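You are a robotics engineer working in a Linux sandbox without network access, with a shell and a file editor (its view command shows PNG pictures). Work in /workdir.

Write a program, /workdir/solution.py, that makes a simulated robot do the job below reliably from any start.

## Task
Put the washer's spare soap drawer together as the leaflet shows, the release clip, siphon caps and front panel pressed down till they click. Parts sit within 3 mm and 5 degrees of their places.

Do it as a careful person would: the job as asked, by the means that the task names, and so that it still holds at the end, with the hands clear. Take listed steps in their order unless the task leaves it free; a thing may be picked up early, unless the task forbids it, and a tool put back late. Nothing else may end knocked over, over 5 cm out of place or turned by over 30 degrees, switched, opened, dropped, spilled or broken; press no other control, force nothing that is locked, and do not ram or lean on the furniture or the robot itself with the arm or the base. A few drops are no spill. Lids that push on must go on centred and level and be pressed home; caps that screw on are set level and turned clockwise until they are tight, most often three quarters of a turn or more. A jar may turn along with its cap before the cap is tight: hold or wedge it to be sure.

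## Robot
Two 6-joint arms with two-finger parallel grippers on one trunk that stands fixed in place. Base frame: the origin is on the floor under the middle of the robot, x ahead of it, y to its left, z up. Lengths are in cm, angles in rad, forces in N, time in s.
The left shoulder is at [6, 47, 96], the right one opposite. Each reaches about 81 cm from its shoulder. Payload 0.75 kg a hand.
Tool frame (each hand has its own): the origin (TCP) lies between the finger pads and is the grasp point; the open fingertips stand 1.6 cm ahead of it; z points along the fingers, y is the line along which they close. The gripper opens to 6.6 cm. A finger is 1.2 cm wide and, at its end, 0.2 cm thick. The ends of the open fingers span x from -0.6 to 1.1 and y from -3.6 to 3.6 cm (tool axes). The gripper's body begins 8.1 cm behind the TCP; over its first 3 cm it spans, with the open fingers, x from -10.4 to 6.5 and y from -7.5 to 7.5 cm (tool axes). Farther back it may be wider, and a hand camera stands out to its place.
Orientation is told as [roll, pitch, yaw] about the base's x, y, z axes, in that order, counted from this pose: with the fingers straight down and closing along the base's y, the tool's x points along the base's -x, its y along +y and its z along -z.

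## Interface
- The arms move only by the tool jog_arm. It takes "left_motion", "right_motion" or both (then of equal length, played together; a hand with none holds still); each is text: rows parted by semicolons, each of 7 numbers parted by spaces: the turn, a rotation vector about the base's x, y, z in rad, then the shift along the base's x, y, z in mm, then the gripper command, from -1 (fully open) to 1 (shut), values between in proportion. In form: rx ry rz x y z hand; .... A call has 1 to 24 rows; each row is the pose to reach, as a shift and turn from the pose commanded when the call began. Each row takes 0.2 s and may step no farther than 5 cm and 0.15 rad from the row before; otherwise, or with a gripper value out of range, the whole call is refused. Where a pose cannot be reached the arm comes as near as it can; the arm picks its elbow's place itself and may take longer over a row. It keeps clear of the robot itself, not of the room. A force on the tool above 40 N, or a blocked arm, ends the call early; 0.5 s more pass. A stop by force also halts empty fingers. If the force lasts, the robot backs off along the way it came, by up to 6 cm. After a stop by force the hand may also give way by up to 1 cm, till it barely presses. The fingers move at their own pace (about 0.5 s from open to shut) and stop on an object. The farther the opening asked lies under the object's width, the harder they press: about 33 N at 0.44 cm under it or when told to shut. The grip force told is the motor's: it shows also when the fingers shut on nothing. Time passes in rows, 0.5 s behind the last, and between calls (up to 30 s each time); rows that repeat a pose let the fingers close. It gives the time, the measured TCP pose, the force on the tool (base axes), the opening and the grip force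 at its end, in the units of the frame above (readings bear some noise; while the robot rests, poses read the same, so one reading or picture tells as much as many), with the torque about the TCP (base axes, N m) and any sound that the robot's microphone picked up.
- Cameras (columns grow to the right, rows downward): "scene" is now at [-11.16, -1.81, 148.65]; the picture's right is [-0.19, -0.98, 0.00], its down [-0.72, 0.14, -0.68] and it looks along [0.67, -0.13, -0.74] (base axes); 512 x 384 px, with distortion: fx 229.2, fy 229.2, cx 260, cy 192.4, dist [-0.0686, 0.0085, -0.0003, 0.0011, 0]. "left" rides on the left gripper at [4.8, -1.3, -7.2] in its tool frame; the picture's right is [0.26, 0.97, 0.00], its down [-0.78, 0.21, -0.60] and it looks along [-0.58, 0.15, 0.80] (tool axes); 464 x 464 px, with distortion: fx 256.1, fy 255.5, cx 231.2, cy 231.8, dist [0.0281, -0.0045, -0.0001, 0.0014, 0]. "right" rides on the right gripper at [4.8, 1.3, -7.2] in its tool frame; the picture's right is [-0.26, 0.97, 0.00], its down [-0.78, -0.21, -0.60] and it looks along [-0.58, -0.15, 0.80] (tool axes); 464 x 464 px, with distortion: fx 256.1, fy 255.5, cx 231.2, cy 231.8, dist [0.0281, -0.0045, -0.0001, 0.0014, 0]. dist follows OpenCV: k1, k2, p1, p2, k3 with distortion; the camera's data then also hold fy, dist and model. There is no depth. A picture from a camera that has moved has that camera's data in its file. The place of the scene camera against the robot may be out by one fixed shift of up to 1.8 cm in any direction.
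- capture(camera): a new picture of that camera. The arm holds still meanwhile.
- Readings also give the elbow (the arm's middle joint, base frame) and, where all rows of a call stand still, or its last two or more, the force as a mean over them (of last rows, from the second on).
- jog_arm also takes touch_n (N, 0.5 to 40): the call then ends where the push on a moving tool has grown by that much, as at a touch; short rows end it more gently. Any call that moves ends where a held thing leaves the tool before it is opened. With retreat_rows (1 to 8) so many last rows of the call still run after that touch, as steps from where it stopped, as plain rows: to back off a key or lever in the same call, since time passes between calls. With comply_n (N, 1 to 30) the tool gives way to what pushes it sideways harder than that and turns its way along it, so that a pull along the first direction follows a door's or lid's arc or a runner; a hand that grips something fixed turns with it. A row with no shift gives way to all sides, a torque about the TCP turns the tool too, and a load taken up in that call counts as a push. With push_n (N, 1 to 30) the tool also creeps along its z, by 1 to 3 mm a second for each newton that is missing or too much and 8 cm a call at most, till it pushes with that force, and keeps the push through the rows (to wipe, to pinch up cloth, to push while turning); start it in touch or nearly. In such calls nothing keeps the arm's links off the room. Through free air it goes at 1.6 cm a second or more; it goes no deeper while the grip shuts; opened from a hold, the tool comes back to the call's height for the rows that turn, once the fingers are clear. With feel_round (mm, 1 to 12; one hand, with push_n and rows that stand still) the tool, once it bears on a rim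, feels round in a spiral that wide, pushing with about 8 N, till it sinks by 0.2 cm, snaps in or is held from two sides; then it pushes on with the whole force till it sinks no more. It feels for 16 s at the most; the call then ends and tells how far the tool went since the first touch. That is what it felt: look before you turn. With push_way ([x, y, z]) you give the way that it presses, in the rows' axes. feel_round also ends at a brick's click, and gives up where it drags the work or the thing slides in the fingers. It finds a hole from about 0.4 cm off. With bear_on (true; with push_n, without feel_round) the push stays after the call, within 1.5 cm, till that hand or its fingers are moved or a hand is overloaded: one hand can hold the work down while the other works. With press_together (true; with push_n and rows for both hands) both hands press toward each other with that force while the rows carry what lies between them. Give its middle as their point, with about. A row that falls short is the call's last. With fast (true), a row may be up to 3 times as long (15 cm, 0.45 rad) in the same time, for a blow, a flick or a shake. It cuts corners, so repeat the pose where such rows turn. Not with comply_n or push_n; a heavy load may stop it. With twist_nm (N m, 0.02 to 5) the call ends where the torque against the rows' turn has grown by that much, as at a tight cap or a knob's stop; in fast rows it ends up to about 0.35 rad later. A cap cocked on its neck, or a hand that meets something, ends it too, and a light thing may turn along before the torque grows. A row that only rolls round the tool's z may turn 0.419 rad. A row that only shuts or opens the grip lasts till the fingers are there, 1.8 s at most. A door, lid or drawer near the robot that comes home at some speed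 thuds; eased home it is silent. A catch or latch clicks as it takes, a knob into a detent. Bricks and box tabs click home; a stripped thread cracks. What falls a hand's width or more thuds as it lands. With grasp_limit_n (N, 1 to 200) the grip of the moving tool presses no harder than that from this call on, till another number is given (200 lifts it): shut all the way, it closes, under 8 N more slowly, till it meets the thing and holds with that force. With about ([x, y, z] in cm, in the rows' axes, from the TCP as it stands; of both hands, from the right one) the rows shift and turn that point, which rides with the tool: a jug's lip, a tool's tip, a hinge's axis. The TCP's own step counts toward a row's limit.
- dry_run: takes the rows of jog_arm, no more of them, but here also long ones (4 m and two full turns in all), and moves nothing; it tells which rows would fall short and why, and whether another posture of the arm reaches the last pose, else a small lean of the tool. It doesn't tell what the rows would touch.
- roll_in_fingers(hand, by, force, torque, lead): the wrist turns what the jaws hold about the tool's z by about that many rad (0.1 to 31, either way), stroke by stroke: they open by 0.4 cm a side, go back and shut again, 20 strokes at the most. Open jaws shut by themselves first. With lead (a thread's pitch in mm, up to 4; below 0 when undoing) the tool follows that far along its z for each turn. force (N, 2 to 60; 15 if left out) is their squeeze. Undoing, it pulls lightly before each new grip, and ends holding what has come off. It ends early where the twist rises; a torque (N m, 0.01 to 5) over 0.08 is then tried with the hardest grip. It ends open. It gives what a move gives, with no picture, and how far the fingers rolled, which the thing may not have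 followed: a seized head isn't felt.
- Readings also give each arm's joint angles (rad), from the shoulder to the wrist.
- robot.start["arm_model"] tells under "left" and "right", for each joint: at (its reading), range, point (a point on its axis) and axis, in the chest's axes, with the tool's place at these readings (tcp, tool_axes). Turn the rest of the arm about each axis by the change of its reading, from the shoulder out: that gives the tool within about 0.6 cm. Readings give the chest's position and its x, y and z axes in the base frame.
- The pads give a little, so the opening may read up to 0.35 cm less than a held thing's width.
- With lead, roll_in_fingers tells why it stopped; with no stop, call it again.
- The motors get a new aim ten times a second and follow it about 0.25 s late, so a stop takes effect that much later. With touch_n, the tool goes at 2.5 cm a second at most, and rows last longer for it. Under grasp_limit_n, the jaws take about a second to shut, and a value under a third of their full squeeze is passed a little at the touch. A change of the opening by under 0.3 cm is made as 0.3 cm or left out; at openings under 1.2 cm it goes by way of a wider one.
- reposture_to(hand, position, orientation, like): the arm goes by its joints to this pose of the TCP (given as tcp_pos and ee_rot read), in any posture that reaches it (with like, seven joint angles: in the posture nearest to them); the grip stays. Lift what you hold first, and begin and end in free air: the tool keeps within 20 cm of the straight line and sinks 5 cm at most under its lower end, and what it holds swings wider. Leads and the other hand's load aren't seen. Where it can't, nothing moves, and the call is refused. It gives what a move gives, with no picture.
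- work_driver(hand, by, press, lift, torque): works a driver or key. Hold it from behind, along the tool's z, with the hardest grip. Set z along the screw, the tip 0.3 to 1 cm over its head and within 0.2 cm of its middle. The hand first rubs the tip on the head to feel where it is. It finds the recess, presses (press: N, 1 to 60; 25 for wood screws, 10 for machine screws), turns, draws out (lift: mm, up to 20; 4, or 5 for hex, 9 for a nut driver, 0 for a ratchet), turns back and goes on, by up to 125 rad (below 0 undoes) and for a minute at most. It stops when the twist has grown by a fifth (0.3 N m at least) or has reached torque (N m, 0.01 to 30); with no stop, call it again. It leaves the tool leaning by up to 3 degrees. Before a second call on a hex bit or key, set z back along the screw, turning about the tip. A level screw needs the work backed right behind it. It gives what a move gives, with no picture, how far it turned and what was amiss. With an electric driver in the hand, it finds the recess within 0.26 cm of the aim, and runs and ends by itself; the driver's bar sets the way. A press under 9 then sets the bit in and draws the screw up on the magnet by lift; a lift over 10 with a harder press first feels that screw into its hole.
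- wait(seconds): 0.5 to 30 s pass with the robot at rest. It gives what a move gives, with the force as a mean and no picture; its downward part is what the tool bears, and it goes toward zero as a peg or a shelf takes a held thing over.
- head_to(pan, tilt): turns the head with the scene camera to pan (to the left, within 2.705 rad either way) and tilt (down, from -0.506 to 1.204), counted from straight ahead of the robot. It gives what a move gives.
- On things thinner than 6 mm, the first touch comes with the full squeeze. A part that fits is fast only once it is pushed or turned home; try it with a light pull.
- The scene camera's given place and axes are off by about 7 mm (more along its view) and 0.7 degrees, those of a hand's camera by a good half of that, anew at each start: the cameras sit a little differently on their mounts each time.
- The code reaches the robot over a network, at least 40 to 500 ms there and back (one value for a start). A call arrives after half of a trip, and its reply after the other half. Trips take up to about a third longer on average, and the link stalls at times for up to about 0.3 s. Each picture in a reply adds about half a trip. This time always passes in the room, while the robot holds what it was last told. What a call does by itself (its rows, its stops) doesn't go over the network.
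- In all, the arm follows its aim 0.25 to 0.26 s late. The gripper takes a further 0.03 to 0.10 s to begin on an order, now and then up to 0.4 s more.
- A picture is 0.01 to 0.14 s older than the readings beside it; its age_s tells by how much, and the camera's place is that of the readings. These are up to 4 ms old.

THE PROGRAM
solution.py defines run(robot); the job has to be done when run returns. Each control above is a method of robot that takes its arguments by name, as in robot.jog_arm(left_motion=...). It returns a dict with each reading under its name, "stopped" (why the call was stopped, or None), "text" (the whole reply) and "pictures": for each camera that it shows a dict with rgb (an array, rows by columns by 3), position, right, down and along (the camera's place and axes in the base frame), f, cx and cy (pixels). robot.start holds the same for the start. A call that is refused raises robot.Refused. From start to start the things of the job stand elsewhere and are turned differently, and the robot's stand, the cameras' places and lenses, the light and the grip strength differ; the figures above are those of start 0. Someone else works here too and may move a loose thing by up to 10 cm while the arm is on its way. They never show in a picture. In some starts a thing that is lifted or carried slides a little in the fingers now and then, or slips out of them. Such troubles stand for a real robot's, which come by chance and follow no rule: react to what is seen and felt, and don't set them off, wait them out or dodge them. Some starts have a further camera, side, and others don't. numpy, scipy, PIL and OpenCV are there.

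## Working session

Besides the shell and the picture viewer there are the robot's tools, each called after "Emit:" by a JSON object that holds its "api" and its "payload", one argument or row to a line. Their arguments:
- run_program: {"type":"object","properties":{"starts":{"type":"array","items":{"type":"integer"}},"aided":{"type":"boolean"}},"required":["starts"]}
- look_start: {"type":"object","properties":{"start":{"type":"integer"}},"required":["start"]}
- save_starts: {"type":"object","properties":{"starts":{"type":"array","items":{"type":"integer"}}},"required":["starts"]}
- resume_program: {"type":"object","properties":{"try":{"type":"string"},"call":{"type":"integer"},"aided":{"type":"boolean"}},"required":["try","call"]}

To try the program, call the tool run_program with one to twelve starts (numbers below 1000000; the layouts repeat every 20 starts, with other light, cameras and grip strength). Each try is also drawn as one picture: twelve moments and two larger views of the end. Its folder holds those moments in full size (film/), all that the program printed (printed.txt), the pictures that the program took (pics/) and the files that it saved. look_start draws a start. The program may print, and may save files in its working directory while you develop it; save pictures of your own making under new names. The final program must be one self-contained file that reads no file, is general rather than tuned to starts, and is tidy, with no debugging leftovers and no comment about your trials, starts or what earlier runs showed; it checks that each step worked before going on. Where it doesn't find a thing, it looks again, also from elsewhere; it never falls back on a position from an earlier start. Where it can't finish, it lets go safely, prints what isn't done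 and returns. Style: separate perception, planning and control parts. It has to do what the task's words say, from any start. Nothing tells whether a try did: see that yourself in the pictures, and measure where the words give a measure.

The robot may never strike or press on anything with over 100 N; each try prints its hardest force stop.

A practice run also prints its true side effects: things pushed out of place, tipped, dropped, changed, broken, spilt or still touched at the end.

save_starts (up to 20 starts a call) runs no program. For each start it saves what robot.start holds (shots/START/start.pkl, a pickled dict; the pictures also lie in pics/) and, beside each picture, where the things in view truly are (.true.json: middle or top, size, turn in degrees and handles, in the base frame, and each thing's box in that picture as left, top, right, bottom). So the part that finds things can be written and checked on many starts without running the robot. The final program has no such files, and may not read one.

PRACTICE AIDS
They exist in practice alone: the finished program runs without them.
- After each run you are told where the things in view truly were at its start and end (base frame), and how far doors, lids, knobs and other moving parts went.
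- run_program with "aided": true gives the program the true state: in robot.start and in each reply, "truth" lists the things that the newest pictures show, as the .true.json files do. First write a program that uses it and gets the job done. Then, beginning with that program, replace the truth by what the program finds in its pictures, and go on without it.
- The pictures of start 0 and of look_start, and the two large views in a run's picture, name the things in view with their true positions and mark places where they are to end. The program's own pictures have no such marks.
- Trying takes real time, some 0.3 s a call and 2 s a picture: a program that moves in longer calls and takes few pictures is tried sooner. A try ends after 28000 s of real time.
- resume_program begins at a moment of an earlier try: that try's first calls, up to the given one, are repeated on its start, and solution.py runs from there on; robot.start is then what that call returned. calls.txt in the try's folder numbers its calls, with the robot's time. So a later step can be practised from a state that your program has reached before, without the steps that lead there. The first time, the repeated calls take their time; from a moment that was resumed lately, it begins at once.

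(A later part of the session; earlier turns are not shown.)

```bash
cd /workdir && ls && wc -l src/*.py
```

```text
pics
runs
shots
solution.py
src
src_017
src_019
src_021
src_022
start0
tools
v
    75 src/a_geometry.py
   100 src/b_shape.py
   160 src/c_parts.py
   142 src/d_view.py
    47 src/e_hand.py
   122 src/f_arm.py
   251 src/g_find.py
   191 src/h_eyes.py
   563 src/i_plan.py
   195 src/j_control.py
   454 src/k_job.py
  2300 total
```

```bash
cd /workdir && cat tools/mk.sh && cat tools/rec.py && cat tools/chk.py
```

```text
cd /workdir; cat src/*.py "$@" tools/rec.py > solution.py; python3 -c "import ast;ast.parse(open('solution.py').read())"


# ---- development only: records every call and reply
import pickle as _pickle, time as _time, traceback as _tb
np.set_printoptions(precision=2, suppress=True, linewidth=200)
class _Rec:
    def __init__(s, robot):
        s._r = robot; s.start = robot.start; s.Refused = robot.Refused; s.log = [("start", {}, robot.start)]
    def __getattr__(s, name):
        def call(**k):
            try:
                o = getattr(s._r, name)(**k)
            except s.Refused as e:
                s.log.append((name, k, str(e))); raise
            s.log.append((name, k, o))
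            if o.get("heard") or o.get("stopped") or "out of reach" in o["text"]: TRACE("#", len(s.log) - 1, name, o.get("heard"), o.get("stopped"), "out of reach" in o["text"])
            if name == "capture": TRACE("#", len(s.log) - 1, "pic")
            return o
        return call
_run = run
def run(robot):
    r = _Rec(robot); t = _time.process_time()
    try:
        _run(r)
    except Exception:
        print(_tb.format_exc()[-1500:])
    finally:
        _pickle.dump(r.log, open("rec.pkl", "wb"))
        print("calls", len(r.log), "pics", sum(n == "capture" for n, _, _ in r.log), "cpu %.0f" % (_time.process_time() - t))
_lines = []
def TRACE(*a):
    _lines.append(" ".join(str(x) for x in a))
def SAY(*a):
    TRACE(*a)
_print = print
def print(*a):
    TRACE("!!", *a); _print(*a)
_run2 = run
def run(robot):
    try:
        _run2(robot)
    finally:
        open("trace.txt", "w").write("\n".join(_lines))
"""chk.py run-glob... : final truth errors (aided runs) and the troubles in the trace"""
import sys,glob,pickle,re,numpy as np
np.set_printoptions(precision=1,suppress=True)
HOME={'liquid detergent gate':[(-4.7,3.35,3.2)],'release clip':[(1.3,6.35,3.7)],'softener insert':[(1.3,-4.8,2.9)],'bleach insert':[(6,-6,2.9)],'siphon cap':[(1.3,-2.45,4),(6,-4.84,4)],'drawer front panel':[(0,-10.9,3.7)]}
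for g in sys.argv[1:]:
  for d in sorted(glob.glob('/workdir/runs/'+g),key=lambda d:int(d.split('start')[-1])):
    L=pickle.load(open(d+'/rec.pkl','rb'));last={}
    for n,k,o in L:
        if n=='capture' and isinstance(o,dict) and o.get('truth'):
            b=[t for t in o['truth'] if t['name']=='soap drawer body']
            if b:
                b=b[0];a=np.radians(b['yaw']);R=np.array([[np.cos(a),np.sin(a),0],[-np.sin(a),np.cos(a),0],[0,0,1]])
                for name,hs in HOME.items():
                    ts=[t for t in o['truth'] if t['name']==name]
                    for i,h in enumerate(hs):
                        es=[(np.linalg.norm(R@(np.array(t['centre'])-(*b['centre'][:2],74))-h),t['tilt'],0 if 'cap' in name else abs((t['yaw']-b['yaw']+90)%180-90)) for t in ts]
                        if len(es)==len(hs):last[name[-11:]+str(i)]=min(es)
    T=open(d+'/trace.txt').read().split('\n')
    bad={k:np.array(v) for k,v in last.items() if v[0]>0.25 or v[1]>3 or v[2]>3}
    t=[o['time_s'] for n,k,o in L if isinstance(o,dict) and 'time_s' in o][-1]
    print(d.split('/')[-1],'t',t,'worst %.2f'%max([v[0] for v in last.values()]+[0]),'BAD %s'%bad if bad else 'ok','snaps',sum('snap' in l for l in T),'thud',sum('thud' in l for l in T),'blocked',sum('blocked' in l for l in T),'tips',sum('fingertip' in l for l in T),'stops',sum('stopped in' in l for l in T))
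    for l in T:
        if (l.startswith('!!') and 'calls' not in l) or l.startswith(('slide','review')) :print('     ',l[:150])
```

```bash
cd /workdir && cat src/a*.py src/b*.py src/c*.py
```

```text
import contextlib
import copy
import functools
import itertools

import cv2
import numpy as np
from scipy import ndimage
from scipy.spatial import ConvexHull
from scipy.spatial.transform import Rotation


# ======================================================================================
# Rigid motions: 4 x 4 matrices, lengths in cm
# ======================================================================================

X, Y, Z = np.eye(3)
inverse = np.linalg.inv


def frame(place=(0, 0, 0), axes=None):
    pose = np.eye(4)
    pose[:3, 3] = place
    if axes is not None:
        pose[:3, :3] = axes
    return pose


def turn(vector, place=(0, 0, 0)):
    """The pose turned by a rotation vector and standing at a place."""
    return frame(place, cv2.Rodrigues(np.asarray(vector, float))[0])


def carry(pose, points):
    return np.asarray(points, float) @ pose[:3, :3].T + pose[:3, 3]


def turn_of(pose):
    return Rotation.from_matrix(pose[:3, :3]).as_rotvec()


def gap(a, b):
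    """Distance and angle between two poses."""
    return np.linalg.norm(a[:3, 3] - b[:3, 3]), np.linalg.norm(turn_of(inverse(a) @ b))


def between(a, b, share):
    """The pose that share of the straight way from a to b."""
    return frame(a[:3, 3] + share * (b - a)[:3, 3], turn(share * turn_of(b @ inverse(a)))[:3, :3] @ a[:3, :3])


def box_skin(span, spacing):
    """Points on the faces of the box (x0, x1, y0, y1, z0, z1)."""
    ends = np.reshape(span, (3, 2))
    ticks = [np.linspace(low, high, int(np.ceil((high - low) / spacing)) + 1) for low, high in ends]
    points = np.array(list(itertools.product(*ticks)))
    return points[np.isclose(points[:, :, None], ends).any(axis=(1, 2))]


def shifted(pose, by):
    return frame(by) @ pose


def heading(vector):
    return np.arctan2(vector[1], vector[0])


def wrap(angle):
    return (angle + np.pi) % (2 * np.pi) - np.pi


def unit(vectors):
    return vectors / np.maximum(np.linalg.norm(vectors, axis=-1, keepdims=True), 1e-12)


# ======================================================================================
# Shapes: unions of boxes and upright cylinders, with the edges that a camera can see
# ======================================================================================

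class Shape:
    """boxes: (x0, x1, y0, y1, z0, z1); rods: (x, y, radius, z0, z1);
    rings: circles drawn on a face, (x, y, radius, z); lines: further edges, (from, to)."""

    def __init__(self, boxes=(), rods=(), rings=(), lines=(), step=0.25, pale_tops=False):
        spans = np.sort(np.array(boxes, float).reshape(-1, 3, 2), axis=2)
        self.low, self.high = spans[:, :, 0], spans[:, :, 1]
        self.rods = np.array(rods, float).reshape(-1, 5)
        self.step = step
        rims = [(x, y, r, z) for x, y, r, z0, z1 in self.rods for z in (z0, z1)]
        found = [edge for box in zip(self.low, self.high) for edge in self._box_edges(*box, pale_tops)]
        found += [self._circle(*circle) for circle in rims + list(rings)]
        found += [self._line(*np.array(line, float)) for line in lines]
        self.points, self.tangents, self.pale = (np.concatenate(column) for column in zip(*found))
        self.span = np.c_[self.points.min(axis=0), self.points.max(axis=0)]
        self.middle = self.span.mean(axis=1)

    def _line(self, start, end, pale=(0, 0, 0)):
        count = max(1, int(np.linalg.norm(end - start) / self.step))
        points = start + np.outer((np.arange(count) + 0.5) / count, end - start)
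        return points, np.tile(unit(end - start), (count, 1)), np.tile(pale, (count, 1))

    def _circle(self, x, y, radius, z):
        angles = np.linspace(0, 2 * np.pi, max(12, int(2 * np.pi * radius / self.step)), endpoint=False)
        out = np.c_[np.cos(angles), np.sin(angles), 0 * angles]
        return (x, y, z) + radius * out, np.cross(Z, out), 0 * out

    def _box_edges(self, low, high, pale_tops):
        """The stretches of a box's edges that are outer edges of the whole shape."""
        for along, side_a, side_b in itertools.product(range(3), (-1, 1), (-1, 1)):
            a, b = [axis for axis in range(3) if axis != along]
            out_a, out_b = side_a * np.eye(3)[a], side_b * np.eye(3)[b]
            start = np.where(out_a + out_b > 0, high, low)
            end = np.where(np.arange(3) == along, high, start)
            edge = self._line(start, end, -out_a if pale_tops and out_b[2] > 0 else (0, 0, 0))
            probes = (out_a + out_b, out_a - out_b, out_b - out_a)
            free = np.all([self.distance(edge[0] + 0.02 * probe) > 0 for probe in probes], axis=0)
            yield tuple(column[free] for column in edge)

    def thinned(self, step):
        """The same shape with its edge points about that far apart."""
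        other, stride = copy.copy(self), round(step / self.step)
        other.points, other.tangents, other.pale = self.points[::stride], self.tangents[::stride], self.pale[::stride]
        other.step = step
        return other

    def distance(self, points):
        """Distance of points from the solid; below zero inside."""
        beyond = np.maximum(self.low - points[:, None], points[:, None] - self.high)
        each = [np.linalg.norm(np.maximum(beyond, 0), axis=2) + np.minimum(beyond.max(axis=2), 0)]
        for x, y, radius, z0, z1 in self.rods:
            beyond = np.c_[np.hypot(points[:, 0] - x, points[:, 1] - y) - radius,
                           np.maximum(z0 - points[:, 2], points[:, 2] - z1)]
            each.append(np.linalg.norm(np.maximum(beyond, 0), axis=1) + np.minimum(beyond.max(axis=1), 0))
        return np.column_stack(each).min(axis=1)

    def clearance(self, points, most):
        """The least distance of the points from the solid, told up to most."""
        near = np.all((points > self.span[:, 0] - most) & (points < self.span[:, 1] + most), axis=1)
        return min(most, self.distance(points[near]).min()) if near.any() else most

    def hides(self, points, eye, slack=0.02):
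        """Whether the solid, shrunk by slack, lies between the eye and each point."""
        rays = points - eye
        rays[np.abs(rays) < 1e-9] = 1e-9
        ends = [(side - eye) / rays[:, None] for side in (self.low + slack, self.high - slack)]
        enter, leave = np.minimum(*ends).max(axis=2), np.maximum(*ends).min(axis=2)
        hidden = ((enter < leave) & (enter < 1) & (leave > 0)).any(axis=1)
        for x, y, radius, z0, z1 in self.rods:
            off = eye[:2] - (x, y)
            a, b = (rays[:, :2] ** 2).sum(axis=1), rays[:, :2] @ off
            root = np.sqrt(np.maximum(b * b - a * (off @ off - (radius - slack) ** 2), 0))
            ends = [(z - eye[2]) / rays[:, 2] for z in (z0 + slack, z1 - slack)]
            enter = np.maximum((-b - root) / a, np.minimum(*ends))
            leave = np.minimum((-b + root) / a, np.maximum(*ends))
            hidden |= (enter < leave) & (enter < 1) & (leave > 0)
        return hidden

    def edges(self, eye):
        """Edge points with tangents and the way to their pale side, rods' outlines included."""
        found = [(self.points, self.tangents, self.pale)]
        for x, y, radius, z0, z1 in self.rods:
            off = eye[:2] - (x, y)
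            spread = np.arccos(min(1, radius / (np.linalg.norm(off) + 1e-9)))
            for angle in heading(off) + np.array([-spread, spread]):
                foot = np.array([x + radius * np.cos(angle), y + radius * np.sin(angle), z0])
                found.append(self._line(foot, foot + (z1 - z0) * Z))
        return [np.concatenate(column) for column in zip(*found)]


def footprint_distance(shape, pose, points):
    """How far points (x, y) lie from the patch of table that a shape covers."""
    corners = carry(pose, list(itertools.product(*shape.span)))[:, :2]
    centre, size, angle = cv2.minAreaRect(corners.astype(np.float32))
    beyond = np.abs((points - centre) @ turn(Z * np.radians(angle))[:2, :2]) - np.array(size) / 2
    return np.linalg.norm(np.maximum(beyond, 0), axis=-1)


# ======================================================================================
# The kit. Each part's frame stands on its underside; x is to the drawer's right, y to its rear
# ======================================================================================

QUARTER = np.pi / 2
BOTH = (-1, 1)


class Kind:
    """A sort of part.
    twins: how many even turns about z leave it the same;
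    rests: the turns that lay it on each face it can rest on, upright first;
    pinches: where the fingers may take it, as (point, closing axis, width, cost);
    presses: where it may be pressed home from above;
    core: what it rests on, if not its whole shape;
    telling: the side from which its edges tell most, if there is one."""

    def __init__(self, colour, shape, twins, rests, pinches, presses=(), clicks=False, core=None, telling=0 * X):
        self.colour, self.shape, self.pinches, self.clicks = colour, shape, pinches, clicks
        self.presses, self.core, self.telling = np.array(presses, float), (core or shape).points, telling
        self.twins = np.array([turn(Z * 2 * np.pi * k / twins) for k in range(twins)])
        self.rests = [self.laid(turn(rest)) for rest in rests]
        self.skin = box_skin(shape.span, 0.8)
        self.ends = np.outer(BOTH, 0.6 * max(np.diag(shape.span[:, 1])[:2], key=sum))

    def laid(self, pose):
        """The part turned like this, resting on z = 0 with its middle above the origin."""
        x, y, _ = carry(pose, self.shape.middle)
        return shifted(pose, (-x, -y, -carry(pose, self.core)[:, 2].min()))

    def rested(self, pose, table):
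        """The pose in which the part comes to rest when it is let go just above the table."""
        ups = [twin[:3, :3] @ rest[2, :3] for rest in self.rests for twin in self.twins]
        up = pose[:3, :3] @ max(ups, key=lambda up: up @ pose[2, :3])
        level = turn(unit(np.cross(up, Z)) * np.arccos(min(1, up[2]))) @ pose
        return shifted(self.laid(level), (*carry(pose, self.shape.middle)[:2], table))

    def stands_round(self, pose):
        """Whether turning the part on the spot makes no difference."""
        return len(self.twins) > 2 and abs(pose[2, 2]) > 0.9

    def look_alikes(self, pose):
        """The other resting poses in which the part takes up about the same room."""
        about = turn(Z * heading(max(pose[:3, :2].T, key=lambda axis: -abs(axis[2]))))
        about[:3, 3] = (*carry(pose, self.shape.middle)[:2], carry(pose, self.core)[:, 2].min())
        size = np.ptp(carry(inverse(about) @ pose, self.shape.points), axis=0)
        found = [pose]
        for rest, quarters in itertools.product(self.rests, range(4)):
            laid = turn(Z * quarters * QUARTER) @ rest
            if np.abs(np.ptp(carry(laid, self.shape.points), axis=0) - size).max() < 0.7 and not any(
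                    self.gap(about @ laid, other)[1] < 0.5 for other in found):
                found.append(about @ laid)
        return found[1:]

    def gap(self, a, b):
        """How far the part's middle is shifted and the part is turned between two poses."""
        angle = min(gap(a @ twin, b)[1] for twin in self.twins)
        if len(self.twins) > 2:
            angle = np.arccos(np.clip(a[:3, 2] @ b[:3, 2], -1, 1))
        return np.linalg.norm(carry(a - b, self.shape.middle)), angle


def rectangle(x, y, z):
    corners = [(x, y, z), (-x, y, z), (-x, -y, z), (x, -y, z)]
    return list(zip(corners, corners[1:] + corners[:1]))


def make_body():
    lanes = ((-8.5, -8.2), (-1.2, -0.9), (3.5, 3.8), (8.2, 8.5))
    boxes = [(-8.5, 8.5, -9.65, -9.35, 0, 4.8), (-8.5, 8.5, -9.35, 10.35, 0, 0.4), (-8.2, -1.2, 10.05, 10.35, 0, 1.22),
             (-0.9, 3.5, -0.23, 0.07, 0, 3.6), (3.8, 8.2, -2.63, -2.33, 0, 3.6),
             (0.1, 2.5, 4.75, 7.95, 0, 2.6), (0.91, 1.69, 5.45, 7.25, 2.6, 3.4)]
    boxes += [(*lane, -9.35, 10.35, 0, 3.58) for lane in lanes]
    boxes += [(x, x + 0.4, y, y + 0.3, 0, 3.5) for x in (-8.2, -1.6) for y in (2.2, 4.2)]
    boxes += [(x, x + 4.4, y, y + 0.42, 0, 1.0) for x, y in ((-0.9, -8.45), (3.8, -8.45), (-0.9, -1.24), (3.8, -3.64))]
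    for x in (-5.5, 5.5):
        boxes += [(x - 0.62, x + 0.62, -10.35, -10.05, 0, 4.05), (x - 0.42, x + 0.42, -10.35, -10.17, 4.05, 4.7),
                  (x - 0.18, x + 0.18, -10.05, -9.65, 0, 4.1)]
    marks = [((x, -5.65, 0.4), (x, -4.05, 0.4)) for x in (-5.245, -4.9, -4.56, -4.215)]
    shape = Shape(boxes, rings=[(1.3, -2.43, 0.48, 0.4), (6.0, -4.83, 0.48, 0.4)], lines=marks, pale_tops=True)
    pinches = [((np.mean(lane), y, 2.7), X, 0.3, 0.1 * np.hypot(np.mean(lane), y))
               for lane in lanes for y in (-6.5, -3.5, 0.8, 8.5)]
    pinches += [((x, -9.5, 4.0), Y, 0.3, 1.0) for x in (-3, 1.3)]
    return Kind("pale", shape, 1, [0 * X], pinches)


def make_gate():
    boxes = [(-3.13, 3.13, -0.15, 0.15, 0, 4.15), (-1.57, 1.57, -0.69, 0.69, 4.2, 5.5)]
    boxes += [(side * 3.13, side * 3.45, -0.79, 0.79, 0, 4.15) for side in BOTH]
    pinches = [((0, 0, 4.3), Y, 1.4, 0), ((0, 0, 4.85), Y, 1.4, 0.6), ((0, 0, 4.85), X, 3.2, 0.8)]
    pinches += [((0, side * 0.3, 4.85), X, 3.2, 1.8) for side in BOTH]
    pinches += [((x, 0, z), Y, 0.3, 2.0) for x, z in ((0, 0.9), (-2.0, 2.0), (2.0, 2.0))]
    return Kind("orange", Shape(boxes, step=0.15), 2, [0 * X, QUARTER * X, QUARTER * Y, np.pi * X], pinches, [(0, 0, 5.6)])


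def make_clip():
    pinches = [((0, 0, z), axis, width, cost + extra) for z, cost in ((1.15, 0), (1.45, 0.3), (1.9, 1.1))
               for axis, width, extra in ((X, 2.4, 0), (Y, 3.2, 0.2))] + [((0, 0, 1.1), Z, 2.2, 0.7)]
    pinches += [((0, 0, 0.8), X, 2.4, 2.0), ((0, 0, 0.8), Y, 3.2, 2.0)]
    ribs = [((-0.8, y + side * 0.08, 2.22), (0.8, y + side * 0.08, 2.22)) for y in (-0.9, -0.3, 0.3, 0.9) for side in BOTH]
    socket, seam = rectangle(0.45, 0.95, 0), rectangle(1.18, 1.58, 1.03)
    shape = Shape([(-1.18, 1.18, -1.58, 1.58, 0, 2.2)], lines=ribs + socket + seam, step=0.1)
    return Kind("red", shape, 2, [0 * X, QUARTER * X, QUARTER * Y, np.pi * X], pinches, [(0, 0, 2.2)], clicks=True)


def make_insert(colour, half, tube):
    boxes = [(-2.15, 2.15, -half, half, 0, 0.3)]
    boxes += [(side * 1.84, side * 2.15, -half, half, 0, 3.8) for side in BOTH]
    boxes += [(-1.84, 1.84, side * (half - 0.31), side * half, 0, 3.8) for side in BOTH]
    shape = Shape(boxes, [(0, tube, 0.42, 0.1, 3.2)], [(0, tube, 0.2, 3.2)], step=0.15)
    pinches = [((0, y, z), X, 4.3, cost + 0.1 * abs(y)) for y in (0, 2 - half, half - 2) for z, cost in ((2.6, 0), (3.1, 0.4))]
    pinches += [((0, side * (half - 0.15), 3.0), Y, 0.3, 0.8) for side in BOTH]
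    pinches += [((0, 0, 1.9), X, 4.3, 0.5)] + [((side * 1.5, 0, 1.9), Z, 3.8, 1.0) for side in BOTH]
    rests = [0 * X, np.pi * X] + [side * QUARTER * axis for side in BOTH for axis in (X, Y)]
    presses = [(0, side * (half - 0.15), 3.8) for side in BOTH] + [(side * 2.0, 0, 3.8) for side in BOTH]
    return Kind(colour, shape, 1, rests, pinches, presses)


def make_cap():
    tube, collar = (0, 0, 0.91, 0, 4.8), (0, 0, 1.15, 2.04, 2.2)
    shape = Shape(rods=[tube, collar], rings=[(0, 0, 0.58, 0)], step=0.12)
    pinches = [((0, 0, 3.5), X, 1.8, 0), ((0, 0, 3.1), X, 1.8, 0.1), ((0, 0, 3.9), X, 1.8, 0.3), ((0, 0, 0.9), X, 1.8, 2.0)]
    return Kind("pale", shape, 24, [0 * X, QUARTER * X, np.pi * X], pinches, [(0, 0, 4.8)],
                clicks=True, core=Shape(rods=[tube]))


def make_panel():
    boxes = [(-9.45, 9.45, -0.87, 0.5, 0, 7.15), (-5.5, 5.5, -1.2, -0.87, 1.6, 3.2)]
    for x, side in itertools.product((-5.5, 5.5), BOTH):
        boxes += [(x + side * 0.23, x + side * 0.97, 0.93, 1.2, 0, 4.55), (x + side * 0.69, x + side * 0.97, 0.5, 0.93, 0, 4.55)]
    pinches = [((x, -0.19, z), Y, 1.4, cost + 0.15 * abs(x)) for x in (0, -3, 3) for z, cost in ((5.6, 0), (6.2, 0.4))]
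    pinches += [((x, 1.32, 3.3), X, 1.95, 1.0) for x in (-5.5, 5.5)]
    return Kind("pale", Shape(boxes), 1, [0 * X, np.radians(95) * X], pinches,
                [(x, -0.19, 7.15) for x in (0, -5.5, 5.5)], clicks=True, telling=Y)


BODY, GATE, CLIP, CAP, PANEL = make_body(), make_gate(), make_clip(), make_cap(), make_panel()
SOFTENER, BLEACH = make_insert("blue", 4.5, 2.35), make_insert("green", 3.3, 1.16)


class Seat:
    """A part's place in the body. guided and entered: how far above it the part first meets
    its guides, and is surely in all of them; aside and play: where the middle of their mouth
    lies, and by how much it may be missed."""

    def __init__(self, name, kind, place, guided, entered, aside=0 * X, play=(0.07, 0.07, 0.3)):
        self.name, self.kind, self.pose = name, kind, frame(place)
        self.guided, self.entered, self.aside, self.play = guided, entered, aside, play


# The leaflet's steps, in its order.
SEATS = [Seat("detergent gate", GATE, (-4.7, 3.35, 0.4), 3.2, 2.3),
         Seat("release clip", CLIP, (1.3, 6.35, 2.6), 0.9, 0.6),
         Seat("softener insert", SOFTENER, (1.3, -4.8, 1.0), 3.8, 2.2),
         Seat("bleach insert", BLEACH, (6.0, -6.0, 1.0), 3.8, 2.2),
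         Seat("softener's siphon cap", CAP, (1.3, -2.45, 1.6), 2.6, 1.7),
         Seat("bleach's siphon cap", CAP, (6.0, -4.84, 1.6), 2.6, 1.7),
         Seat("front panel", PANEL, (0, -10.9, 0), 4.8, 3.4, aside=-0.08 * Y, play=(0.15, 0.055, 0.3))]
```

```bash
cd /workdir && cat src/d*.py src/e*.py src/f*.py
```

```text
# ======================================================================================
# Perception: pictures, and fitting shapes to their edges
# ======================================================================================

class View:
    """One picture. `pose` is the best knowledge of the camera's place in the base frame."""

    def __init__(self, picture):
        self.rgb = picture["rgb"].astype(np.float32)
        self.height, self.width = self.rgb.shape[:2]
        self.focal = np.array([picture["f"], picture.get("fy", picture["f"])])
        self.centre = np.array([picture["cx"], picture["cy"]])
        self.lens = np.array(picture.get("dist", np.zeros(5)), float)
        axes = np.array([picture["right"], picture["down"], picture["along"]]).T
        self.pose = frame(picture["position"], Rotation.from_matrix(axes).as_matrix())
        self.blocked = np.zeros((self.height, self.width), bool)
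        smooth = cv2.GaussianBlur(self.rgb, (0, 0), 0.6)
        level = cv2.GaussianBlur(self.rgb.mean(axis=2), (0, 0), 8)[..., None]
        self.slopes = [cv2.Scharr(smooth, -1, *order) / 32 / (0.35 * np.sqrt(level + 10))
                       for order in ((1, 0), (0, 1))]

    def pixels(self, points):
        """Pixels of points that are given in the camera's frame."""
        flat = np.clip(points[:, :2] / np.maximum(points[:, 2:], 0.1), -1.8, 1.8)
        k1, k2, p1, p2, k3 = self.lens
        x, y = flat.T
        r2 = x * x + y * y
        skew = np.c_[2 * p1 * x * y + p2 * (r2 + 2 * x * x), p1 * (r2 + 2 * y * y) + 2 * p2 * x * y]
        return (flat * (1 + r2 * (k1 + r2 * (k2 + r2 * k3)))[:, None] + skew) * self.focal + self.centre

    def rays(self, pixels):
        """Directions, in the camera's frame, in which pixels look."""
        matrix = np.array([[self.focal[0], 0, self.centre[0]], [0, self.focal[1], self.centre[1]], [0, 0, 1]])
        flat = cv2.undistortPoints(np.array(pixels, float).reshape(-1, 1, 2), matrix, self.lens)[:, 0]
        return np.c_[flat, np.ones(len(flat))]

    def shows(self, pixels, margin=3):
        inside = np.all((pixels > margin) & (pixels < np.array([self.width, self.height]) - 1 - margin), axis=1)
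        cells = np.round(pixels * inside[:, None]).astype(int)
        return inside & ~self.blocked[cells[:, 1], cells[:, 0]]

    def sample(self, image, pixels, mode=cv2.INTER_LINEAR):
        return cv2.remap(image, pixels.astype(np.float32), None, mode, borderMode=cv2.BORDER_REPLICATE)

    def edge_peaks(self, pixels, normals, signs, reach, keep=4):
        """The strongest edges across each pixel, as offsets and as weights from 0 to 1.
        Where a sign is given, only edges that get paler that way count."""
        steps = np.arange(-reach - 1, reach + 2)
        along = np.c_[-normals[:, 1], normals[:, 0]]
        grid = pixels[:, None] + steps[:, None] * normals[:, None]
        gx, gy = (sum(self.sample(slope, grid + side * along[:, None], cv2.INTER_CUBIC) for side in (-1.3, 0, 1.3)) / 3
                  for slope in self.slopes)
        across = gx * normals[:, :1, None] + gy * normals[:, 1:, None]
        askew = np.linalg.norm(gx * along[:, :1, None] + gy * along[:, 1:, None], axis=2)
        signed = across @ (1.0, 0.35, 0.35) * signs[:, None]
        strength = np.where(signs[:, None] == 0, np.linalg.norm(across, axis=2), signed)
        before, here, after = strength[:, :-2], strength[:, 1:-1], strength[:, 2:]
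        offsets = steps[1:-1] + 0.5 * (before - after) / np.minimum(before + after - 2 * here, -1e-6)
        clean = np.where((here > before) & (here >= after), np.maximum(here - askew[:, 1:-1], 0), 0)
        best = np.argsort(-clean, axis=1)[:, :keep]
        clean = np.take_along_axis(clean, best, 1)
        return np.where(clean > 0, np.take_along_axis(offsets, best, 1), 0), clean ** 2 / (clean ** 2 + 1.5 ** 2)


def seen_edges(view, shape, pose, others=()):
    """The edge points of a shape that a view shows: their places in the base frame, their
    pixels, normals in the picture, signs, and each pixel's move along its normal per cm."""
    to_camera = inverse(view.pose) @ pose
    eye = inverse(to_camera)[:3, 3]
    points, tangents, pale = shape.edges(eye)
    near = carry(to_camera, points)
    pixels = view.pixels(near)
    keep = np.flatnonzero((near[:, 2] > 1) & view.shows(pixels))
    keep = keep[~shape.hides(points[keep], eye)]
    for other, other_pose in others:
        to_other = inverse(other_pose) @ pose
        keep = keep[~other.hides(carry(to_other, points[keep]), carry(to_other, eye), slack=-0.08)]
    near, pixels = near[keep], pixels[keep]
    moves = np.stack([view.pixels(near + 0.01 * axis) - pixels for axis in np.eye(3)], axis=2) / 0.01
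    along = np.einsum("nij,nj->ni", moves, tangents[keep] @ to_camera[:3, :3].T)
    normals = unit(np.c_[-along[:, 1], along[:, 0]])
    rates = np.einsum("ni,nij->nj", normals, moves) @ view.pose[:3, :3].T
    signs = np.sign(np.einsum("nj,nj->n", rates, pale[keep] @ pose[:3, :3].T))
    return carry(pose, points[keep]), pixels, normals, signs, rates


class Fit:
    """A fitted pose, how many of its edge points are in sight, and how many lie on an edge.
    worth: how much of the picture's edges each point stands for."""

    def __init__(self, pose, on_edge=np.zeros(0), rates=np.zeros((0, 3)), worth=np.zeros(0)):
        self.pose, self.shown, self.count = pose, len(on_edge), on_edge.sum()
        self.share = self.count / max(self.shown, 1)
        self.on_edge, self.rates, self.worth = on_edge, rates, worth

    def support(self, way=None):
        """How much of the picture's edges bears the fit out; given a way, of those that would tell a shift along it."""
        telling = 1 if way is None else 0.05 + (unit(self.rates) @ way) ** 2
        return (self.worth * telling) @ (self.on_edge - 0.2)

    def weakest_share(self):
        """The share among the points that would tell a shift, along the level way where it is least."""
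        ways = np.radians(range(0, 180, 15))
        telling = (unit(self.rates[:, :2]) @ (np.cos(ways), np.sin(ways))) ** 4
        return np.min((self.on_edge @ telling + 3) / (telling.sum(axis=0) + 6))


def fit_shape(views, shape, start, leeway, about=None, others=(), reaches=(8, 4, 2, 2), riders=()):
    """Moves a shape from its start pose onto the edges in the views. leeway: how far it is
    expected to turn about and shift along the axes of the frame `about` (its own, if none);
    others: shapes that may hide it; riders: shapes that move with it, posed in its frame."""
    about = start if about is None else about
    prior = np.diag(1 / np.square(leeway))
    change, result = np.zeros(6), Fit(start)
    for reach in reaches:
        rows, offsets, weights, worth = [], [], [], []
        group = [(shape, result.pose)] + [(rider, result.pose @ offset) for rider, offset in riders]
        for view, member in itertools.product(views, group):
            hiding = [fellow for fellow in group if fellow is not member] + list(others)
            points, pixels, normals, signs, rates = seen_edges(view, *member, hiding)
            if len(points):
                local = rates @ about[:3, :3]
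                rows.append(np.c_[np.cross(carry(inverse(about), points) - change[3:], local), local])
                for pile, new in zip((offsets, weights), view.edge_peaks(pixels, normals, signs, reach)):
                    pile.append(new)
                _, cell, crowd = np.unique(np.round(pixels / 4) @ (1, 1000), return_inverse=True, return_counts=True)
                worth.append(1 / crowd[cell])
        if sum(map(len, rows)) < 8:
            return Fit(start)
        rows, offsets, weights = map(np.concatenate, (rows, offsets, weights))
        step = np.zeros(6)
        for width in np.geomspace(0.6 * reach, max(0.6, 0.2 * reach), 8):
            match = weights * np.exp(-0.5 * ((offsets - (rows @ step)[:, None]) / width) ** 2)
            match /= (match.sum(axis=1, keepdims=True) + 0.25) * (2 * width) ** 2
            step = np.linalg.solve(rows.T * match.sum(axis=1) @ rows + prior,
                                   rows.T @ (match * offsets).sum(axis=1) - prior @ change)
        change = np.r_[turn_of(turn(step[:3]) @ turn(change[:3])), change[3:] + step[3:]]
        on_edge = (weights * np.exp(-0.5 * ((offsets - (rows @ step)[:, None]) / 0.8) ** 2)).max(axis=1)
        result = Fit(about @ turn(change[:3], change[3:]) @ inverse(about) @ start, on_edge, rows[:, 3:], np.concatenate(worth))
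    return result


# ======================================================================================
# Perception: the fingers in the hand's own picture
# ======================================================================================

WIDEST = 6.6
# Straight edges of the finger on the tool's +y side, y counted from its tip's inner edge.
FINGER_EDGES = np.array([
    [(-0.221, 0.01, 1.748), (0.790, 0.01, 1.748)], [(-0.221, 0.01, 1.748), (-2.601, 0.649, -5)],
    [(0.790, 0.01, 1.748), (1.669, 0.533, -3)], [(0.753, 0.252, 1.748), (1.740, 2.209, -3)],
    [(0.163, 0.18, -0.055), (-1.579, 0.649, -5)], [(0.163, 0.18, -0.055), (0.753, 0.46, -3)]])
# Cross-sections of that finger: z, then its spans in x and in y.
FINGER_SECTIONS = np.array([(1.75, -0.22, 0.79, 0.0, 0.26), (-3.0, -1.9, 1.75, 0.45, 2.25),
                            (-4.2, -2.4, 2.3, 0.55, 4.2), (-6.0, -3.0, 3.3, 0.7, 4.2)])


def finger_corners(opening, side):
    """Corners of a finger's cross-sections in the tool frame."""
    return np.array([[(x, side * (y + opening / 2), z) for x in (x0, x1) for y in (y0, y1)]
                     for z, x0, x1, y0, y1 in FINGER_SECTIONS])


def finger_mask(view, mount, opening):
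    mask = np.zeros((view.height, view.width), np.uint8)
    for side in (-1, 1):
        corners = finger_corners(opening, side)
        for near, far in zip(corners, corners[1:]):
            points = np.concatenate([near + share * (far - near) for share in np.linspace(0, 1, 6)])
            outline = cv2.convexHull(np.round(view.pixels(carry(inverse(mount), points))).astype(np.int32))
            cv2.fillConvexPoly(mask, outline, 1)
    return cv2.dilate(mask, cv2.getStructuringElement(cv2.MORPH_ELLIPSE, (9, 9))) > 0


def find_mount(views, nominal):
    """The camera's true pose in the tool frame, from where the open fingers appear."""
    fingers = Shape(lines=[(edge + WIDEST / 2 * Y) * (1, side, 1) for side in (-1, 1) for edge in FINGER_EDGES],
                    step=0.1)
    views = [copy.copy(view) for view in views]
    for view in views:
        view.pose, view.blocked = nominal, np.zeros_like(view.blocked)
    leeway = [0.005] * 3 + [0.3] * 3
    sideways = (-0.8, -0.4, 0, 0.4, 0.8)
    tries = [fit_shape(views[:1], fingers, frame(nominal[:3, :3] @ off), leeway, nominal, reaches=(10, 6, 3, 2))
             for off in itertools.product(sideways, sideways, (-0.7, 0, 0.7))]
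    best = max(tries, key=lambda fit: fit.count)
    return inverse(fit_shape(views, fingers, best.pose, leeway, nominal, reaches=(3, 2, 2)).pose) @ nominal




# ======================================================================================
# The arms' kinematics. Angles: waist, shoulder, elbow, forearm roll, wrist pitch, wrist roll
# ======================================================================================

SIDES = ("left", "right")
SHOULDER = {"left": np.array([6.0, 47, 96]), "right": np.array([6.0, -47, 96])}
UPPER_ARM, FOREARM, HAND = np.array([5.955, 0, 30]), 30.0, 19.97
JOINT_AXES = np.array([Z, Y, Y, Z, Y, Z])
JOINT_STEPS = np.array([0 * Z, 0 * Z, UPPER_ARM, FOREARM * Z, 0 * Z, 0 * Z])
FINGERS_DOWN = np.diag([-1.0, 1, -1])


def joint_frames(side, angles):
    """The frame of each joint, and last that of the tool."""
    frames = [frame(SHOULDER[side])]
    for axis, step, angle in zip(JOINT_AXES, JOINT_STEPS, angles):
        frames.append(frames[-1] @ turn(axis * angle, step))
    return np.array(frames[1:] + [frames[-1] @ frame(HAND * Z)])


def tool_pose(side, angles):
    return joint_frames(side, angles)[-1]


def jacobian(frames, point):
    """Turn of the tool and shift of a point that rides on it, per radian of each joint."""
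    axes = np.einsum("nij,nj->ni", frames[:6, :3, :3], JOINT_AXES)
    return np.c_[axes, np.cross(axes, point - frames[:6, :3, 3])].T


def joint_angles(side, poses):
    """Angles, elbow up and wrist bent down, for one or many tool poses; NaN out of reach."""
    axes = poses[..., :3, :3]
    x, y, z = np.moveaxis(poses[..., :3, 3] - HAND * axes[..., 2] - SHOULDER[side], -1, 0)
    upper, crook = np.linalg.norm(UPPER_ARM), np.arctan2(UPPER_ARM[0], UPPER_ARM[2])
    cosine = (x * x + y * y + z * z - upper ** 2 - FOREARM ** 2) / (2 * upper * FOREARM)
    bend = np.arccos(np.where(np.abs(cosine) <= 1, cosine, np.nan))
    waist = np.arctan2(y, x)
    lean = np.arctan2(np.hypot(x, y), z) - np.arctan2(FOREARM * np.sin(bend), upper + FOREARM * np.cos(bend))
    out = np.stack([np.cos(waist), np.sin(waist), 0 * x], axis=-1)
    cos, sin = np.cos(lean + bend)[..., None], np.sin(lean + bend)[..., None]
    wrist = np.stack([cos * out - sin * Z, np.cross(Z, out), sin * out + cos * Z], axis=-2) @ axes
    return np.stack([waist, lean - crook, bend + crook, np.arctan2(wrist[..., 1, 2], wrist[..., 0, 2]),
                     np.arccos(np.clip(wrist[..., 2, 2], -1, 1)),
                     np.arctan2(wrist[..., 2, 1], -wrist[..., 2, 0])], axis=-1)


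def mirror(side):
    """The signs with which the robot tells these angles."""
    return np.array([-1, 1, 1, -1, 1, -1] if side == "left" else [1] * 6)


def read_angles(side, reply):
    return np.delete(reply[side + "_joint angles"], 2) * mirror(side)


def read_pose(side, reply):
    axes = Rotation.from_euler("xyz", reply[side + "_ee_rot"]).as_matrix() @ FINGERS_DOWN
    return frame(reply[side + "_tcp_pos"], axes)


GIVEN_MOUNT = {"left": turn((-0.5438, -0.4188, 1.2641), (4.83, -1.28, -7.25)),
               "right": turn((-0.4482, -0.5818, 1.7594), (4.83, 1.28, -7.25))}


class ArmModel:
    """Where a hand truly is at given joint readings. Its errors are: the six joints' zeros,
    the turn and shift of the arm's foot, and the turn and shift of the hand on its wrist."""

    SPREAD = np.array([0.04] * 6 + [0.007] * 3 + [0.5] * 3 + [0.004] * 3 + [0.1] * 3)

    def __init__(self, side, mount, errors=np.zeros(18)):
        self.side, self.mount, self.errors = side, mount, errors
        self.zeros = errors[:6]
        self.foot = turn(errors[6:9], errors[9:12] + SHOULDER[side]) @ frame(-SHOULDER[side])
        self.wrist = turn(errors[12:15], errors[15:])

    def frames(self, angles):
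        return self.foot @ joint_frames(self.side, angles + self.zeros)

    def tool(self, angles):
        return self.frames(angles)[-1] @ self.wrist

    def camera(self, angles):
        return self.tool(angles) @ self.mount

    def angles(self, poses):
        return joint_angles(self.side, inverse(self.foot) @ poses @ inverse(self.wrist)) - self.zeros


def calibrate(models, sightings, table):
    """Fits the arms' errors, the table's height and the body's places on it to sightings:
    (side, joint angles, the body's pose in the camera's frame, a label for its place).
    Returns the arms' models, the table's height and the body's pose for each label."""
    places = {label: models[side].camera(angles) @ seen for side, angles, seen, label in sightings}
    start = np.concatenate([models[side].errors for side in SIDES] + [[table]] +
                           [(*pose[:2, 3], heading(pose[:3, 0])) for pose in places.values()])
    expected = np.r_[np.zeros(36), start[36:]]
    spread = np.r_[ArmModel.SPREAD, ArmModel.SPREAD, 3, np.full(3 * len(places), 10)]

    def unpack(values):
        arms = {side: ArmModel(side, models[side].mount, errors) for side, errors in zip(SIDES, values[:36].reshape(2, -1))}
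        poses = [turn(Z * yaw, (x, y, values[36])) for x, y, yaw in values[37:].reshape(-1, 3)]
        return arms, values[36], dict(zip(places, poses))

    def misfit(values):
        arms, _, poses = unpack(values)
        errors = [inverse(poses[label]) @ arms[side].camera(angles) @ seen for side, angles, seen, label in sightings]
        return np.ravel([np.r_[cv2.Rodrigues(error[:3, :3])[0][:, 0] / 0.0025, error[:3, 3] / 0.04] for error in errors])

    values, prior = start, np.diag(spread ** -2.0)
    for _ in range(3):
        now = misfit(values)
        slopes = np.array([(misfit(values + 1e-4 * nudge) - now) / 1e-4 for nudge in np.eye(len(values))]).T
        weights = np.ones(len(now))
        for _ in range(6):
            step = np.linalg.solve(slopes.T * weights @ slopes + prior, prior @ (expected - values) - slopes.T @ (weights * now))
            weights = np.repeat(1 / (1 + np.mean((now + slopes @ step).reshape(-1, 6) ** 2, axis=1) / 4), 6)
        values = values + step
    return unpack(values)
```

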